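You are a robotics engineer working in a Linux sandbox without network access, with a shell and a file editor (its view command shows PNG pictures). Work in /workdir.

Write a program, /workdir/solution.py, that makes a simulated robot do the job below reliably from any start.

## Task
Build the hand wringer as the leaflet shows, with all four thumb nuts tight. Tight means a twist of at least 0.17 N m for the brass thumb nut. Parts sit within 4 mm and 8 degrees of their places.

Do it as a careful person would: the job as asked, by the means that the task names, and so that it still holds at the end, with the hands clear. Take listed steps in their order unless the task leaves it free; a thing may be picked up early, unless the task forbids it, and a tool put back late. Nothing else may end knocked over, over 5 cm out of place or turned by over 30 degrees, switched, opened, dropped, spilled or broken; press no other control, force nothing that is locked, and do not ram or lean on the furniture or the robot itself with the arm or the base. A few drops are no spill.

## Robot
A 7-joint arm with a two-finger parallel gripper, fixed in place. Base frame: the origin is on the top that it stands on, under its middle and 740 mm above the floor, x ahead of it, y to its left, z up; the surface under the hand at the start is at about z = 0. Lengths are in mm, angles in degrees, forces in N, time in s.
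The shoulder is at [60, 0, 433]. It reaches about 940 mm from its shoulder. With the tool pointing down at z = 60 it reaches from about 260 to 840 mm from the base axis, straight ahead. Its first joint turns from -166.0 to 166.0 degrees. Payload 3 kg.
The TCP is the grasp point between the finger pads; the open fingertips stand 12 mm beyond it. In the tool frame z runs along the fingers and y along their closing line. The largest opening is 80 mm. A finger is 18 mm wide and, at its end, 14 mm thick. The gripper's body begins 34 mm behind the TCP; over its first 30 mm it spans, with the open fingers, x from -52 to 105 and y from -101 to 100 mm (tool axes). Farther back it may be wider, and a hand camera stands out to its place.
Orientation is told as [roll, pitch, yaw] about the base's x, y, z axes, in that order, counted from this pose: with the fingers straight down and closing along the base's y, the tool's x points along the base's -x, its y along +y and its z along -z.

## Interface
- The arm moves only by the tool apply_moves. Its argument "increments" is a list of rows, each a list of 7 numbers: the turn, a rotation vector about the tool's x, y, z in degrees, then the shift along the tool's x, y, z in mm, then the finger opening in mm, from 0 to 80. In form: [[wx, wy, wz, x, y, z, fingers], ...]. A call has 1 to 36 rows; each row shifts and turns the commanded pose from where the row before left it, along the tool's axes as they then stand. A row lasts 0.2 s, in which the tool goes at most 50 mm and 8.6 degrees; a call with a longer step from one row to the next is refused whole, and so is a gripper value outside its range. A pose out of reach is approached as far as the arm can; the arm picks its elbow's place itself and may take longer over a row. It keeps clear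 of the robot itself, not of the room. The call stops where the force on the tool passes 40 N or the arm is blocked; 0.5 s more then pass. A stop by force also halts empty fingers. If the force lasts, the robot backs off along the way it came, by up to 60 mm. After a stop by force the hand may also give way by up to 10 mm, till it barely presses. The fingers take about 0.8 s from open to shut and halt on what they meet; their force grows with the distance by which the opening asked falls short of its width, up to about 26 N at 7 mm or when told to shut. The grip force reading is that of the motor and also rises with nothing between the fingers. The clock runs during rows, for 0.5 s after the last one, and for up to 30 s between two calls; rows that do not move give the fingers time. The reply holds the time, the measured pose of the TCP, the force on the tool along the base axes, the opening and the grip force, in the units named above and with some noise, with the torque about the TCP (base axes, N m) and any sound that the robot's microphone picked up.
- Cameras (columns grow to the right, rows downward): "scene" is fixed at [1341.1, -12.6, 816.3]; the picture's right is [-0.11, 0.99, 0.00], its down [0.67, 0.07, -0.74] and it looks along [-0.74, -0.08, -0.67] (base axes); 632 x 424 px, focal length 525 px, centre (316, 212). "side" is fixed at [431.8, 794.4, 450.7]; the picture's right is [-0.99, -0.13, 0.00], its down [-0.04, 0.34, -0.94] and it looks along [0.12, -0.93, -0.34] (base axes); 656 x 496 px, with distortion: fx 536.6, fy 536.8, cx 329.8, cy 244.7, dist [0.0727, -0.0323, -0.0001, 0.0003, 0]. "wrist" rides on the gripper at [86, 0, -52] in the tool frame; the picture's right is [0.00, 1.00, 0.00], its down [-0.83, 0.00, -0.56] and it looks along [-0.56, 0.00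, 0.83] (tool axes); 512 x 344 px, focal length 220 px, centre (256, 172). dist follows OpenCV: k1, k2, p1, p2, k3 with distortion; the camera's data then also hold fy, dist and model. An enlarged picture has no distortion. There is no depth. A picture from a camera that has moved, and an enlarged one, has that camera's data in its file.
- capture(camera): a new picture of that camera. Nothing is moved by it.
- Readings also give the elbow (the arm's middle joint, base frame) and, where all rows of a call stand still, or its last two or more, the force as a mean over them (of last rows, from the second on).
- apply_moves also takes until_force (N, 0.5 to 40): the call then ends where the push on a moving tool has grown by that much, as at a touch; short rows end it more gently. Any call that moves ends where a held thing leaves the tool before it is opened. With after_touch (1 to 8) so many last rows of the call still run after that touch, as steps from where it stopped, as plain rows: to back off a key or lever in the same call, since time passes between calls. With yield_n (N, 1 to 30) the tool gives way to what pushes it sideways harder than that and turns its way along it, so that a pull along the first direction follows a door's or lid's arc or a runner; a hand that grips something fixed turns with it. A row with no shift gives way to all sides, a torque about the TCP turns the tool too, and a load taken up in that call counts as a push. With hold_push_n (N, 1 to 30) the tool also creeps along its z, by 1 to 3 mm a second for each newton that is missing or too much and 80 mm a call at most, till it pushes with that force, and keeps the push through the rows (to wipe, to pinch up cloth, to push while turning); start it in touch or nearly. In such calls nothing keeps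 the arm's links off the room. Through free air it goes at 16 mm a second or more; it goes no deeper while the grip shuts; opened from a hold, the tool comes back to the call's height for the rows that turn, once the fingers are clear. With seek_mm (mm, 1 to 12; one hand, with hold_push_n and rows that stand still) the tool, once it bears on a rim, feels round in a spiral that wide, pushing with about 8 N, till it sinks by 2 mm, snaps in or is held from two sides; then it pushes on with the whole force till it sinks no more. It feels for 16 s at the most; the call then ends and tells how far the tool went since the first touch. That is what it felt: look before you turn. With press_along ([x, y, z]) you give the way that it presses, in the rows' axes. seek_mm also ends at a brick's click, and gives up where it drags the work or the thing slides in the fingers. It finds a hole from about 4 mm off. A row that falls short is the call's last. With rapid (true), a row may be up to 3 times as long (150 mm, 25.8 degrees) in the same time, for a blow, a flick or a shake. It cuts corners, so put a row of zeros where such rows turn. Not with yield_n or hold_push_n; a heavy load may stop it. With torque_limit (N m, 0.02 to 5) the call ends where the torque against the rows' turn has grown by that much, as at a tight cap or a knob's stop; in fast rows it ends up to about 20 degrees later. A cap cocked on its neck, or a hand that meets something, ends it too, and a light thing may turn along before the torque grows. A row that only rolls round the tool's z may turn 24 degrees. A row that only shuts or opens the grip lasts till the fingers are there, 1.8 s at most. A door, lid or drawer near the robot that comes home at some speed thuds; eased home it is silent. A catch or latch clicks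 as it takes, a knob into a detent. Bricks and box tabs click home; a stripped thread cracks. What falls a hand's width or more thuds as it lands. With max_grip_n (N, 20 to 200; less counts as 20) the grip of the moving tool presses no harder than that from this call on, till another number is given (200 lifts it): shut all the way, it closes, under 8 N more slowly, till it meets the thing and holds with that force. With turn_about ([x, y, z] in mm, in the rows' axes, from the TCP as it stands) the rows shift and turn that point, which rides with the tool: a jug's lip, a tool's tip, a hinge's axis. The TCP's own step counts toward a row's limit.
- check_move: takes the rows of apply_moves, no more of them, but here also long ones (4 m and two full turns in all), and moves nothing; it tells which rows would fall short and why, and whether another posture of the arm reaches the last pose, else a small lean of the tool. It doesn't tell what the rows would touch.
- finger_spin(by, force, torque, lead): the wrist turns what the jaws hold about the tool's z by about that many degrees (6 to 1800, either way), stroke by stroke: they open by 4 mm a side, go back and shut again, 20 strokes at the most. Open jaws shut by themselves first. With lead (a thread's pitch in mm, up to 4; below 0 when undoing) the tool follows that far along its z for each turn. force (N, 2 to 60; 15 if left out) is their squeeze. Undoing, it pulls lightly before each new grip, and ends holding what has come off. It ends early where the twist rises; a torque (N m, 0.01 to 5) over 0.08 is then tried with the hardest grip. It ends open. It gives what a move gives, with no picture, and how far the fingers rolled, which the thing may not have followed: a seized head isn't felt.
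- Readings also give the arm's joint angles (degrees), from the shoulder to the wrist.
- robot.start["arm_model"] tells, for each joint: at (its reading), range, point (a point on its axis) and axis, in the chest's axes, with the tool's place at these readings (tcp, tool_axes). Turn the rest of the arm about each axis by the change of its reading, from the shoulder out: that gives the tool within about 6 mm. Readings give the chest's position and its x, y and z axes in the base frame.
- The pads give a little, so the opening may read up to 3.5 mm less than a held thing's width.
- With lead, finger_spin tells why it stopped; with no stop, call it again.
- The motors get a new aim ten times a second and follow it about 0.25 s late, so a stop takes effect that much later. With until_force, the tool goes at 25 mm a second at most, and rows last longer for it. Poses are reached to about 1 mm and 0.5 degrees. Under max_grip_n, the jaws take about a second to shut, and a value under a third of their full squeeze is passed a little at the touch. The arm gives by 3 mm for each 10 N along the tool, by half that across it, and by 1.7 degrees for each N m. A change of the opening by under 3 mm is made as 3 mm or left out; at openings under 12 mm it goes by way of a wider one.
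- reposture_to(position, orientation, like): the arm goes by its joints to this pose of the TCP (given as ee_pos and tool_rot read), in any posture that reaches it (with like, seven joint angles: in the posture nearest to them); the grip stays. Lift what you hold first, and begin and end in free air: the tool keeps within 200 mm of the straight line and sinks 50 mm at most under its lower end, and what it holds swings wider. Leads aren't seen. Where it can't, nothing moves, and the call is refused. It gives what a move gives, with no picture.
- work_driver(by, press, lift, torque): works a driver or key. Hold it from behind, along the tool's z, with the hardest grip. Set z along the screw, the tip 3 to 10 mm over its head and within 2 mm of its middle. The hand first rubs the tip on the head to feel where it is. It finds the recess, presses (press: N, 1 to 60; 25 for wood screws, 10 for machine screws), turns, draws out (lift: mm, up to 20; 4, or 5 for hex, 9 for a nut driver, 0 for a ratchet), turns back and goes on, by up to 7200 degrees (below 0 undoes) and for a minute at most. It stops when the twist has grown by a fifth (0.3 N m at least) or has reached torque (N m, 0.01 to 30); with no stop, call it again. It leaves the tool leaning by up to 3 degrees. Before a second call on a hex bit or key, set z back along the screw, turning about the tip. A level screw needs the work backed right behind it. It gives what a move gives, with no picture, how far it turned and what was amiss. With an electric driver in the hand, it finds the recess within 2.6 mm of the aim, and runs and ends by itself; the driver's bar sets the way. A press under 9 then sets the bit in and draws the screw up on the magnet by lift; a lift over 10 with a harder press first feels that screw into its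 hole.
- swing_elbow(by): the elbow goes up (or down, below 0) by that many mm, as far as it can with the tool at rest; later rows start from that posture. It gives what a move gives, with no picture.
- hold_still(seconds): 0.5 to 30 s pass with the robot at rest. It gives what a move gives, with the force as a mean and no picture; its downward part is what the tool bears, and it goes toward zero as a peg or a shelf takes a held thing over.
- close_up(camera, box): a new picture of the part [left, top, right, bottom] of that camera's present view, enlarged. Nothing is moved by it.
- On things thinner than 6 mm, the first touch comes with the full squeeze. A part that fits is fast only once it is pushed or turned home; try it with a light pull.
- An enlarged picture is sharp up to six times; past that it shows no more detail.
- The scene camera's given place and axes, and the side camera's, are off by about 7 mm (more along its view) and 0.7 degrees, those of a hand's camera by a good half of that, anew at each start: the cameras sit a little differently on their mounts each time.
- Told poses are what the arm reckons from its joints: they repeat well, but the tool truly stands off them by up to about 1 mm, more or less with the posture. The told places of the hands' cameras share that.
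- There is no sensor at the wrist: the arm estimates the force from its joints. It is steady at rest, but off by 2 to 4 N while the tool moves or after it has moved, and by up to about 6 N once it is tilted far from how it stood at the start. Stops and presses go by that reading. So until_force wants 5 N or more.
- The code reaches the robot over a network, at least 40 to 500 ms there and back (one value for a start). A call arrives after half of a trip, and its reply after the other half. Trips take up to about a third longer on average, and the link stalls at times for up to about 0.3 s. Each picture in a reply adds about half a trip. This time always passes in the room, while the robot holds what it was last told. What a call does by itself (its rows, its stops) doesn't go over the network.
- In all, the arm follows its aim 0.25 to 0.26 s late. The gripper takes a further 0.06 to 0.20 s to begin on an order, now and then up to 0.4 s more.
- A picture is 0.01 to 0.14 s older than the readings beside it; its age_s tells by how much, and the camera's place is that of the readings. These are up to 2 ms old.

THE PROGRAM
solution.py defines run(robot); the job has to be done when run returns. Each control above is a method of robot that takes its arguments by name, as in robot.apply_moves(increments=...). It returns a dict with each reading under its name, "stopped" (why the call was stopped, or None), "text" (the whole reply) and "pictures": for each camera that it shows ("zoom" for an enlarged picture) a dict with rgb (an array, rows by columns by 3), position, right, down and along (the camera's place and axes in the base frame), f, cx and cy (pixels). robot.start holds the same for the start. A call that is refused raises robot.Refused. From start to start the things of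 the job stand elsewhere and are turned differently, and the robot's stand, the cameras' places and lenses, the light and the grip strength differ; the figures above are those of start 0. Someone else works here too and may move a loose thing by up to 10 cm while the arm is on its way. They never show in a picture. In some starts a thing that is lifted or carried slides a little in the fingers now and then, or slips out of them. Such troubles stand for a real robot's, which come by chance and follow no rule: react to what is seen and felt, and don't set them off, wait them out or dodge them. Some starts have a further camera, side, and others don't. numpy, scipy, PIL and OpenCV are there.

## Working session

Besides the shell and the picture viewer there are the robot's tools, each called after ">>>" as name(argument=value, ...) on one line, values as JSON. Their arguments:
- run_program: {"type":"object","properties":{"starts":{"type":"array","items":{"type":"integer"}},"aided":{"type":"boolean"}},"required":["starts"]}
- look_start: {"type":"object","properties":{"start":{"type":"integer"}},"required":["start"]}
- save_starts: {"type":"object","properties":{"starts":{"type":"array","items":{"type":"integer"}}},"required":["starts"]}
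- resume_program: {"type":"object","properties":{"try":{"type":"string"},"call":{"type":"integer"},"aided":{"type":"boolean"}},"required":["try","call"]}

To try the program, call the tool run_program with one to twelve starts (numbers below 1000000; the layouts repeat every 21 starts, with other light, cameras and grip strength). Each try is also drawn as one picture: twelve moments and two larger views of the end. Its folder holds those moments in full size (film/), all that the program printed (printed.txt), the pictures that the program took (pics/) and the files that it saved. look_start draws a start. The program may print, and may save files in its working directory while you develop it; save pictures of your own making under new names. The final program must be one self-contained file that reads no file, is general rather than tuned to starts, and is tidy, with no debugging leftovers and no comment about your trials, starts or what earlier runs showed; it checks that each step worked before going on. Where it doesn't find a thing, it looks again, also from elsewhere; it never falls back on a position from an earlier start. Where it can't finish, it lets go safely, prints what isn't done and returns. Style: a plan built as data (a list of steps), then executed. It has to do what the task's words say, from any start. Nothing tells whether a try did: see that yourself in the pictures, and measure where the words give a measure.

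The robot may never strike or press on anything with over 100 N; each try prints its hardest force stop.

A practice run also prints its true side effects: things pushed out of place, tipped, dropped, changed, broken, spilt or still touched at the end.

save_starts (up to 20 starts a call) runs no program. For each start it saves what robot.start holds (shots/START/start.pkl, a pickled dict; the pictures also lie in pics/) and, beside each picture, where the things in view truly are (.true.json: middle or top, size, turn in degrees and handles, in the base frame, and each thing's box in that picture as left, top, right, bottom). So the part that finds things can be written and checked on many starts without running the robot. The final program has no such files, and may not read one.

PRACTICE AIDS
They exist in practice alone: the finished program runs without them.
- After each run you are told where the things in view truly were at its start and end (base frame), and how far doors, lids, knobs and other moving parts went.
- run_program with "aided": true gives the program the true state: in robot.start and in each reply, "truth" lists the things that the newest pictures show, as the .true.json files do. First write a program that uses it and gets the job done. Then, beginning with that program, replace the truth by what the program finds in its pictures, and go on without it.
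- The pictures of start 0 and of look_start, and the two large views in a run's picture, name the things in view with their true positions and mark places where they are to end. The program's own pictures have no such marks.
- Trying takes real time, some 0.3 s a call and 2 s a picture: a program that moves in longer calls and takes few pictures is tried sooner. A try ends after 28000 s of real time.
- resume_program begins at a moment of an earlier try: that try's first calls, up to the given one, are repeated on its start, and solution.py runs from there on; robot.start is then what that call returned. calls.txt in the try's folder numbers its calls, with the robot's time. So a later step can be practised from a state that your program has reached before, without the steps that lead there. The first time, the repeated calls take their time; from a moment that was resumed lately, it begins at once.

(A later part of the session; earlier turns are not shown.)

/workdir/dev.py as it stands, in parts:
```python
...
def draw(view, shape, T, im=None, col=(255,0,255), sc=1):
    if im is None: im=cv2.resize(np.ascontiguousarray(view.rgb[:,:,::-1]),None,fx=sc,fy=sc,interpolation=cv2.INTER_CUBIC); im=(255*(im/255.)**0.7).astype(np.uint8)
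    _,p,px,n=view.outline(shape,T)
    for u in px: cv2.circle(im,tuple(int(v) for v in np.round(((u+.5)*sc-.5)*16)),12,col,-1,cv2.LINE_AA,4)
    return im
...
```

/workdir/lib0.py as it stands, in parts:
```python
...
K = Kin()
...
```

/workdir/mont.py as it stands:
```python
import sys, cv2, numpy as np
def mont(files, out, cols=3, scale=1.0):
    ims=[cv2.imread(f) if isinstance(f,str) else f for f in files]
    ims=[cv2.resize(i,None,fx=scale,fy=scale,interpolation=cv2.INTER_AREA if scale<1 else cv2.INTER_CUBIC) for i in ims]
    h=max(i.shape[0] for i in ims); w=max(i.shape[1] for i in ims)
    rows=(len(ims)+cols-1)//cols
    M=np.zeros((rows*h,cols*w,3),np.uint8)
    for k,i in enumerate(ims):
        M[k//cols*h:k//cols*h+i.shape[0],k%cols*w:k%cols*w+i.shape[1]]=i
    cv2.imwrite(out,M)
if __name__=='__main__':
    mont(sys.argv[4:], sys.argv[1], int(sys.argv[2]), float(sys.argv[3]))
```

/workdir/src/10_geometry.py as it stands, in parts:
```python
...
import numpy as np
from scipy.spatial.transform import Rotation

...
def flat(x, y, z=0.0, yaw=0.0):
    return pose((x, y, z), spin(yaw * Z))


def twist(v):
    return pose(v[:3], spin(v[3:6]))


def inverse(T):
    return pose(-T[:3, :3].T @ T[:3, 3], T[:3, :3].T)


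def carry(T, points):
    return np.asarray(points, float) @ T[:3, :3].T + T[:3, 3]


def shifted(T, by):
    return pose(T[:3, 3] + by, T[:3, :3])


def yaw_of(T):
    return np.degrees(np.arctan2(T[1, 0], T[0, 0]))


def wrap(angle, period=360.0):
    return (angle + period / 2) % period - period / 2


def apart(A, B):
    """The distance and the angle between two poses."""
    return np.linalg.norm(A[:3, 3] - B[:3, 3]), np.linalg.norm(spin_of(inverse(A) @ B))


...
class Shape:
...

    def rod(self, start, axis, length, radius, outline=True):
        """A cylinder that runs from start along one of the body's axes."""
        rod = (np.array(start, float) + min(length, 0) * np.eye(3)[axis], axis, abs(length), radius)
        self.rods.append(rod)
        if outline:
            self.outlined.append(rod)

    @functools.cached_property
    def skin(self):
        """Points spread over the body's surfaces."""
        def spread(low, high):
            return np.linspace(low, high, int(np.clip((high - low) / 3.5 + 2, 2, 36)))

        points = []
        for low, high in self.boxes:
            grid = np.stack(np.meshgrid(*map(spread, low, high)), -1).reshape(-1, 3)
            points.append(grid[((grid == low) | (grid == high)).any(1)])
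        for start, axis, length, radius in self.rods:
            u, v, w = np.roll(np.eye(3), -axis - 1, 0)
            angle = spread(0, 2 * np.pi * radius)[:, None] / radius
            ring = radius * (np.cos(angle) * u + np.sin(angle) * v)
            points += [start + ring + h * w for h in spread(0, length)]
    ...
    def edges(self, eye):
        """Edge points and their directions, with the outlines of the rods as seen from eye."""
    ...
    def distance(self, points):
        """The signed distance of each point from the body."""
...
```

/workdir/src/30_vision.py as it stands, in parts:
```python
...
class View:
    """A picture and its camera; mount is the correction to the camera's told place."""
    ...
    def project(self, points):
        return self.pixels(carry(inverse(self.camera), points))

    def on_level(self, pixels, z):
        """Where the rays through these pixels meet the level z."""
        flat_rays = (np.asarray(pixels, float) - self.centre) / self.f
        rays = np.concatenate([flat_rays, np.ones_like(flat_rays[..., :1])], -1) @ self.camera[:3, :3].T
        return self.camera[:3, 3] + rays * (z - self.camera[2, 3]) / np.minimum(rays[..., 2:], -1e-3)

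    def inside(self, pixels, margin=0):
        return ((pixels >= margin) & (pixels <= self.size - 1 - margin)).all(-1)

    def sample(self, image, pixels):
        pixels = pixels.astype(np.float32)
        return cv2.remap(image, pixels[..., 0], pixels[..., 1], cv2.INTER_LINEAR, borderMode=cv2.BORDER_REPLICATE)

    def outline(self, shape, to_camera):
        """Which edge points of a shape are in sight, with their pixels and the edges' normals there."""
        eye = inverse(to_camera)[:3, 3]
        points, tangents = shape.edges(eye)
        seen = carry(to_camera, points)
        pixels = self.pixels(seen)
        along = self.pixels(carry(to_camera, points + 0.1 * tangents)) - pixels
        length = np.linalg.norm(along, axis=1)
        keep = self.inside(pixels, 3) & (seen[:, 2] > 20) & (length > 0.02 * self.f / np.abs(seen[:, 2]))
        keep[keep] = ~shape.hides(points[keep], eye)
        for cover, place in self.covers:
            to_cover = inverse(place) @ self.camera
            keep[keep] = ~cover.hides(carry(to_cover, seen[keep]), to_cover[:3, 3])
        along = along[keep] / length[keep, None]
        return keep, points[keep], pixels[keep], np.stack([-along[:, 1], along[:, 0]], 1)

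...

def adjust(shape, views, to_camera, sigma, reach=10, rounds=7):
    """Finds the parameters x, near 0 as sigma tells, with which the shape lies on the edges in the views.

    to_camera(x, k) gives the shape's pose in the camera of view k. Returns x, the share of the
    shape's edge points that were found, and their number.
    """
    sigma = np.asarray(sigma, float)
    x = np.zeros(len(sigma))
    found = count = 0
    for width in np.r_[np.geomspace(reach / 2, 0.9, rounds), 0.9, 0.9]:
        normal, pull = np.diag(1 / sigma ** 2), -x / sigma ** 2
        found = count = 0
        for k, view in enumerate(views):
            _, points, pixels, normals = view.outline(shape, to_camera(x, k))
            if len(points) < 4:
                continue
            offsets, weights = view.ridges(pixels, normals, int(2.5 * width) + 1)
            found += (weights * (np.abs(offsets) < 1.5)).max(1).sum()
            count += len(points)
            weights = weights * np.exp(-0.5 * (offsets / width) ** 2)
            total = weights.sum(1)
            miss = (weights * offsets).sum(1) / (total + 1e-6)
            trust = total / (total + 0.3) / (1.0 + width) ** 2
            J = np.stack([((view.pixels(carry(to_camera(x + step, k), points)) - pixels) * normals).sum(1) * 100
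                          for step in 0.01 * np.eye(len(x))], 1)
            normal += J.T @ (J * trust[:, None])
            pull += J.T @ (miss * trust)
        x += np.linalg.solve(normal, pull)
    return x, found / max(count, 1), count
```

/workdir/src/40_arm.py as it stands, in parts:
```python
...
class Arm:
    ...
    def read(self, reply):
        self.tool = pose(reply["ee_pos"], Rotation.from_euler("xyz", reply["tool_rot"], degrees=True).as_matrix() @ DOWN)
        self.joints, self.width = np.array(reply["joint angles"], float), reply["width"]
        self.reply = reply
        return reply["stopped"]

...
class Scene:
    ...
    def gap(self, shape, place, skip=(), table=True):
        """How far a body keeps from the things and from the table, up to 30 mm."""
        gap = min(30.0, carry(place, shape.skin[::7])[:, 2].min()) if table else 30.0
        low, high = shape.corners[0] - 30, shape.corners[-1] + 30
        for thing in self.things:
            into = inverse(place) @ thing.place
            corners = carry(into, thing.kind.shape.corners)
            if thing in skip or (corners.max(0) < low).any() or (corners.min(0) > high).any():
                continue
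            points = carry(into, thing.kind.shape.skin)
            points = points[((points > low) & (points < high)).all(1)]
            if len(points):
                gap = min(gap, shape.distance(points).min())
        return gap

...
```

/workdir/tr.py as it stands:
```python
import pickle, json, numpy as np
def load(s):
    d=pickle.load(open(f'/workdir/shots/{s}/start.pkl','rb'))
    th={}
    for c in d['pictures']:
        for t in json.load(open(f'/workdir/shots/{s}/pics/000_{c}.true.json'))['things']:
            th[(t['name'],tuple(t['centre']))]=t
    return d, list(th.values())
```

```bash
cd /workdir && python3 - <<'EOF'
s=open('src/10_geometry.py').read()
s=s.replace('''    @functools.cached_property
    def corners(self):''','''    @functools.cached_property
    def hull(self):
        """The points at which the body stands out farthest."""
        return self.skin[ConvexHull(self.skin).vertices]

    @functools.cached_property
    def corners(self):''').replace('from scipy.spatial.transform','from scipy.spatial import ConvexHull\nfrom scipy.spatial.transform')
open('src/10_geometry.py','w').write(s)
s=open('src/40_arm.py').read()
s=s.replace('shape.skin[::7]','shape.hull')
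open('src/40_arm.py','w').write(s)
s=open('src/30_vision.py').read()
s=s.replace('''

def adjust(''','''
    def edge_maps(self, scale):
        """For each of eight directions, how much like an edge across it the picture is, shrunk by scale."""
        tone = cv2.resize(self.tone, None, fx=1 / scale, fy=1 / scale, interpolation=cv2.INTER_AREA)
        gx, gy = (cv2.Sobel(tone, cv2.CV_32F, *order, scale=1 / 8) for order in ((1, 0), (0, 1)))
        slopes = np.array([np.linalg.norm(gx * np.cos(a) + gy * np.sin(a), axis=2) for a in np.arange(8) * np.pi / 8])
        square = np.maximum(slopes - 1.5 * np.roll(slopes, 4, 0), 0) ** 2
        maps = (square / (square + max(0.25, 2 * self.grain / scale) ** 2)).astype(np.float32)
        return np.pad([cv2.GaussianBlur(m, (0, 0), 0.7) for m in maps], ((0, 0), (1, 1), (1, 1)))

    def silhouette(self, shape, place, margin=0):
        """Which pixels the hull of a shape takes up, widened by margin pixels."""
        mask = np.zeros(self.rgb.shape[:2], np.uint8)
        outline = cv2.convexHull(np.clip(self.project(carry(place, shape.hull)), -5000, 5000).astype(np.int32))
        cv2.fillPoly(mask, [outline], 1)
        cv2.polylines(mask, [outline], True, 1, 2 * margin + 1)
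        return mask > 0


def grid(spans, step):
    """All shifts up to the spans, step apart."""
    return np.stack(np.meshgrid(*(step * np.arange(-int(s / step), int(s / step) + 1) for s in spans)), -1).reshape(-1, len(spans))


def search(shape, view, places, shifts, step, keep=3):
    """The places, each moved by any of the shifts (step mm apart), at which the shape lies best on edges."""
    into = inverse(view.camera)
    scale = max(1.0, 0.6 * step * view.f / carry(into, places[0][:3, 3])[2])
    maps = view.edge_maps(scale)
    limit = np.array(maps.shape[:0:-1]) - 1
    moves = (shifts @ into[:3, :3].T).astype(np.float32)[:, None]
    found = []
    for place in places:
        _, points, _, normals = view.outline(shape, into @ place, margin=-len(view.rgb) / 2)
        if len(points) < 8:
            continue
        chosen = np.linspace(0, len(points) - 1, min(len(points), 140)).astype(int)
        bins = np.round(np.arctan2(normals[chosen, 1], normals[chosen, 0]) * 8 / np.pi).astype(int) % 8
        pixels = view.pixels(carry(into @ place, points[chosen]).astype(np.float32) + moves)
        cells = np.clip((pixels + 0.5) / scale + 1, 0, limit).astype(int)
        scores = maps[bins, cells[..., 1], cells[..., 0]].mean(1)
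        found += [(scores[k], shifted(place, shifts[k])) for k in np.argsort(scores)[-12:]]
    best = []
    for _, place in sorted(found, key=lambda pair: -pair[0]):
        if len(best) < keep and all(np.abs(carry(place - other, shape.corners)).max() > 2.1 * step for other in best):
            best.append(place)
    return best


def adjust(''')
s=s.replace('def outline(self, shape, to_camera):','def outline(self, shape, to_camera, margin=3):').replace('self.inside(pixels, 3) &','self.inside(pixels, margin) &')
open('src/30_vision.py','w').write(s)
EOF
cat > t1.py <<'EOF'
from dev import *
from tr import load
out={}; ims=[]
for s in list(range(20))+list(range(21,41)):
    d,th=load(s); v=View(d['pictures']['scene']); t0=time.time()
    rgb=np.log(cv2.GaussianBlur(v.rgb.astype(np.float32),(0,0),0.7)+8); rgb-=np.median(rgb.reshape(-1,3),0)
    a,b=rgb[...,0]-rgb[...,1],rgb[...,1]-rgb[...,2]
    m=((a<-.2)&(b>0)).astype(np.uint8); m=cv2.morphologyEx(m,cv2.MORPH_OPEN,np.ones((3,3)))
    n,lab,st,cen=cv2.connectedComponentsWithStats(m); k=1+st[1:,4].argmax()
    p=v.on_level(cen[k],30)
    c=search(FRAME.shape,v,[flat(p[0],p[1],0,y) for y in range(0,180,4)],grid((50,50,0),6),6)
    res=[]
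    for T in c:
        x,sh,n=adjust(FRAME.shape,[v],lambda x,k:inverse(v.camera)@T@twist(x),[8,8,5,.3,.3,4],reach=6); res.append((sh,T@twist(x)))
    sh,F=max(res,key=lambda r:r[0]); tf=[t for t in th if t['name']=='wringer frame'][0]
    t1=time.time()
    c=search(LEAFLET.shape,v,[flat(F[0,3],F[1,3],0,y) for y in range(0,360,4)],grid((400,400,0),12),12,keep=5)
    res=[]
    for T in c:
        x,s2,n=adjust(LEAFLET.shape,[v],lambda x,k:inverse(v.camera)@T@twist(x),[10,10,5,.5,.5,4],reach=8); res.append((s2,T@twist(x)))
    s2,Lf=max(res,key=lambda r:r[0])
    Ft=flat(*tf['centre'][:2],0,tf['yaw']); F2=F if abs(wrap(yaw_of(F)-tf['yaw']))<90 else F@flat(0,0,0,180)
    rel=inverse(F2)@Lf; out[s]=Ft@flat(rel[0,3],rel[1,3],0,yaw_of(rel))
    print(s,round(sh,2),(F[:2,3]-tf['centre'][:2]).round(),round(wrap(yaw_of(F)-tf['yaw'],180),1),'| leaf',np.round(sorted([r[0] for r in res])[::-1][:3],2),rel[:2,3].round(),round(yaw_of(rel)),'t %.1f %.1f'%(t1-t0,time.time()-t1))
    ims.append(draw(v,LEAFLET.shape,inverse(v.camera)@Lf))
pickle.dump(out,open('leaf.pkl','wb'))
mont(ims[:20],'v/a.png',5,.5)
EOF
python3 t1.py
```

```text
0 0.72 [2. 7.] -0.5 | leaf [0.94 0.66 0.41] [ 96. 160.] 10 t 0.5 1.7
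1 0.79 [  2. -24.] 0.6 | leaf [0.82 0.81 0.38] [ -1. 204.] 8 t 0.5 1.5
2 0.77 [ 2. 12.] 0.2 | leaf [0.99 0.99 0.85] [ 23. 207.] -13 t 0.5 1.6
3 0.82 [-1. -8.] -0.8 | leaf [0.63 0.63 0.55] [-345. -185.] -92 t 0.5 1.5
4 0.79 [ 1. -3.] 0.6 | leaf [0.79 0.61 0.4 ] [162. 152.] -8 t 0.5 1.6
5 0.72 [ 6. -4.] -0.0 | leaf [0.99 0.99 0.76] [ 90. 208.] 5 t 0.5 1.6
6 0.76 [ 7. -5.] -0.2 | leaf [0.58 0.31 0.28] [ 214. -110.] -175 t 0.5 1.6
7 0.74 [18. -1.] 0.7 | leaf [0.95 0.95 0.62] [200. 119.] -8 t 0.5 1.5
8 0.79 [-4.  5.] -0.2 | leaf [0.71 0.54 0.46] [-80. 453.] -85 t 0.5 1.6
9 0.75 [7. 3.] -0.9 | leaf [0.99 0.99 0.63] [-55. 197.] -3 t 0.5 1.6
10 0.74 [ -8. -10.] -0.1 | leaf [0.7  0.69 0.34] [107. 171.] -17 t 0.5 1.5
11 0.72 [2. 2.] -0.2 | leaf [0.73 0.71 0.49] [-310. -107.] -84 t 0.6 1.8
12 0.78 [-19.   4.] -0.4 | leaf [0.51 0.5  0.45] [-143.  486.] -51 t 0.6 1.7
13 0.72 [-18.   9.] -0.8 | leaf [0.82 0.82 0.79] [-23. 172.] 5 t 0.6 1.8
14 0.73 [-7. -2.] -1.2 | leaf [0.77 0.76 0.72] [172. 212.] 15 t 0.6 1.8
15 0.78 [ 1. 14.] -1.3 | leaf [0.97 0.61 0.59] [ 55. 159.] -14 t 0.6 1.7
16 0.8 [ 4. 14.] -0.8 | leaf [0.92 0.58 0.47] [157. 134.] -7 t 0.6 1.8
17 0.79 [-0. -8.] 0.8 | leaf [0.99 0.82 0.78] [164. 165.] 17 t 0.5 1.7
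18 0.78 [ -5. -17.] 0.6 | leaf [0.86 0.84 0.67] [ 67. 155.] -9 t 0.6 1.8
19 0.75 [-14.   5.] -0.9 | leaf [0.61 0.43 0.39] [-289.   61.] -72 t 0.6 1.8
21 0.82 [6. 3.] -0.1 | leaf [0.99 0.98 0.98] [-505.    8.] -91 t 0.6 1.7
22 0.77 [  4. -14.] -0.2 | leaf [0.89 0.55 0.46] [ -0. 191.] 5 t 0.6 1.8
23 0.74 [18. 15.] 0.4 | leaf [1.   1.   0.86] [ 27. 207.] -13 t 0.6 1.9
24 0.78 [ -6. -11.] -1.7 | leaf [0.88 0.88 0.44] [-105.  180.] 4 t 0.6 1.8
25 0.76 [ 1. -2.] -0.2 | leaf [0.82 0.58 0.53] [163. 148.] -9 t 0.6 1.7
26 0.73 [ 11. -19.] 0.0 | leaf [1.   1.   0.74] [ 89. 206.] 5 t 0.6 1.8
27 0.69 [ 3. -8.] 0.6 | leaf [0.99 0.99 0.99] [ 88. 220.] -1 t 0.6 1.9
28 0.75 [15.  1.] 0.1 | leaf [0.98 0.56 0.53] [191. 115.] -7 t 0.6 1.8
29 0.79 [ 17. -13.] 0.5 | leaf [0.69 0.55 0.53] [180. 156.] 11 t 0.6 1.8
30 0.8 [9. 9.] -0.4 | leaf [0.84 0.36 0.33] [-63. 195.] -2 t 0.6 1.7
31 0.73 [-7.  5.] -0.5 | leaf [0.98 0.54 0.49] [106. 147.] -20 t 0.5 1.7
32 0.71 [  8. -10.] 0.4 | leaf [0.62 0.55 0.39] [288. 100.] 145 t 0.5 1.8
33 0.65 [-30.  -1.] -0.4 | leaf [0.77 0.77 0.61] [ 40. 190.] 23 t 0.6 1.8
34 0.77 [-6. -7.] 0.4 | leaf [0.95 0.94 0.89] [  34. -274.] -175 t 0.6 1.7
35 0.69 [-23. -16.] 0.1 | leaf [0.99 0.85 0.43] [141. 172.] 13 t 0.6 1.8
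36 0.8 [-12.  -0.] 0.1 | leaf [0.67 0.64 0.56] [ 243. -302.] 84 t 0.5 1.7
37 0.77 [  9. -15.] 0.7 | leaf [0.31 0.31 0.29] [  58. -251.] 177 t 0.6 1.7
38 0.76 [-2.  2.] -0.1 | leaf [0.51 0.49 0.47] [64. 94.] -152 t 0.6 1.8
39 0.7 [-1. -3.] -0.6 | leaf [0.98 0.98 0.56] [ 67. 152.] -10 t 0.6 1.8
40 0.72 [-18.   8.] -1.4 | leaf [0.99 0.51 0.43] [ 31. 169.] -1 t 0.6 1.7
```

```bash
cd /workdir && python3 - <<'EOF'
s=open('src/30_vision.py').read()
s=s.replace('''def search(shape, view, places, shifts, step, keep=3):
    """The places, each moved by any of the shifts (step mm apart), at which the shape lies best on edges."""''','''def search(shape, view, places, shifts, step, fill=None, keep=3):
    """The places, each moved by any of the shifts (step mm apart), at which the shape lies best on edges.

    fill tells for each pixel how much it looks like the shape's own surface.
    """''')
s=s.replace('''        found += [(scores''','''        if fill is not None:
            pixels = view.pixels(carry(into @ place, shape.face).astype(np.float32) + moves)
            scores += view.sample(fill, pixels).mean(1)
        found += [(scores''')
open('src/30_vision.py','w').write(s)
s=open('src/10_geometry.py').read()
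s=s.replace('''    @functools.cached_property
    def corners(self):''','''    @functools.cached_property
    def face(self):
        """Some points of the upper surface, away from its rim."""
        points = self.skin[np.random.default_rng(0).permutation(len(self.skin))[:600]]
        return (points[self.distance(points + 2 * Z) > 1.0][:60] * (0.85, 0.85, 1))

    @functools.cached_property
    def corners(self):''')
open('src/10_geometry.py','w').write(s)
s=open('t1.py').read()
s=s.replace("    c=search(LEAFLET.shape,v,[flat(F[0,3],F[1,3],0,y) for y in range(0,360,4)],grid((400,400,0),12),12,keep=5)",
"""    l=rgb[...,1]; K=np.ones((int(v.f/45)|1,)*2,np.uint8); hi,lo=cv2.morphologyEx(l,cv2.MORPH_CLOSE,K),cv2.erode(l,K)
    table=np.median(v.sample(l,v.project(carry(F,grid((200,100,0),25)*1.0))[None])[0][np.abs(grid((200,100,0),25)[:,0])>140])
    fill=cv2.blur(((hi>table+.2)&(hi-lo>.25)).astype(np.float32),K.shape)
    c=search(LEAFLET.shape,v,[flat(F[0,3],F[1,3],0,y) for y in range(0,360,4)],grid((400,400,0),12),12,fill,keep=5)""")
s=s.replace("res.append((s2,T@twist(x)))","res.append((s2+v.sample(fill,v.project(carry(T@twist(x),LEAFLET.shape.face))[None]).mean(),T@twist(x)))")
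s=s.replace("    print(s,round","    if abs(yaw_of(rel))>30 or s in (1,12,13,27): print(s,round").replace("ims.append(draw(v,LEAFLET.shape,inverse(v.camera)@Lf))","im=draw(v,LEAFLET.shape,inverse(v.camera)@Lf); im[...,0]=255*fill; ims.append(im)")
open('t1.py','w').write(s)
EOF
python3 t1.py
```

```text
1 0.79 [  2. -24.] 0.6 | leaf [1.69 1.68 1.67] [ -1. 204.] 8 t 0.5 2.6
8 0.79 [-4.  5.] -0.2 | leaf [1.42 1.28 1.26] [-80. 453.] -85 t 0.5 2.8
12 0.78 [-19.   4.] -0.4 | leaf [1.54 1.47 1.46] [-89. 321.] 151 t 0.6 2.8
13 0.72 [-18.   9.] -0.8 | leaf [1.78 1.78 1.74] [-27. 179.] 3 t 0.6 2.8
21 0.82 [6. 3.] -0.1 | leaf [1.34 1.32 1.31] [111. 263.] 144 t 0.6 2.5
27 0.69 [ 3. -8.] 0.6 | leaf [1.92 1.92 1.75] [ 87. 220.] -1 t 0.5 2.7
38 0.76 [-2.  2.] -0.1 | leaf [1.4  1.33 1.32] [107. 288.] 173 t 0.6 2.8
```

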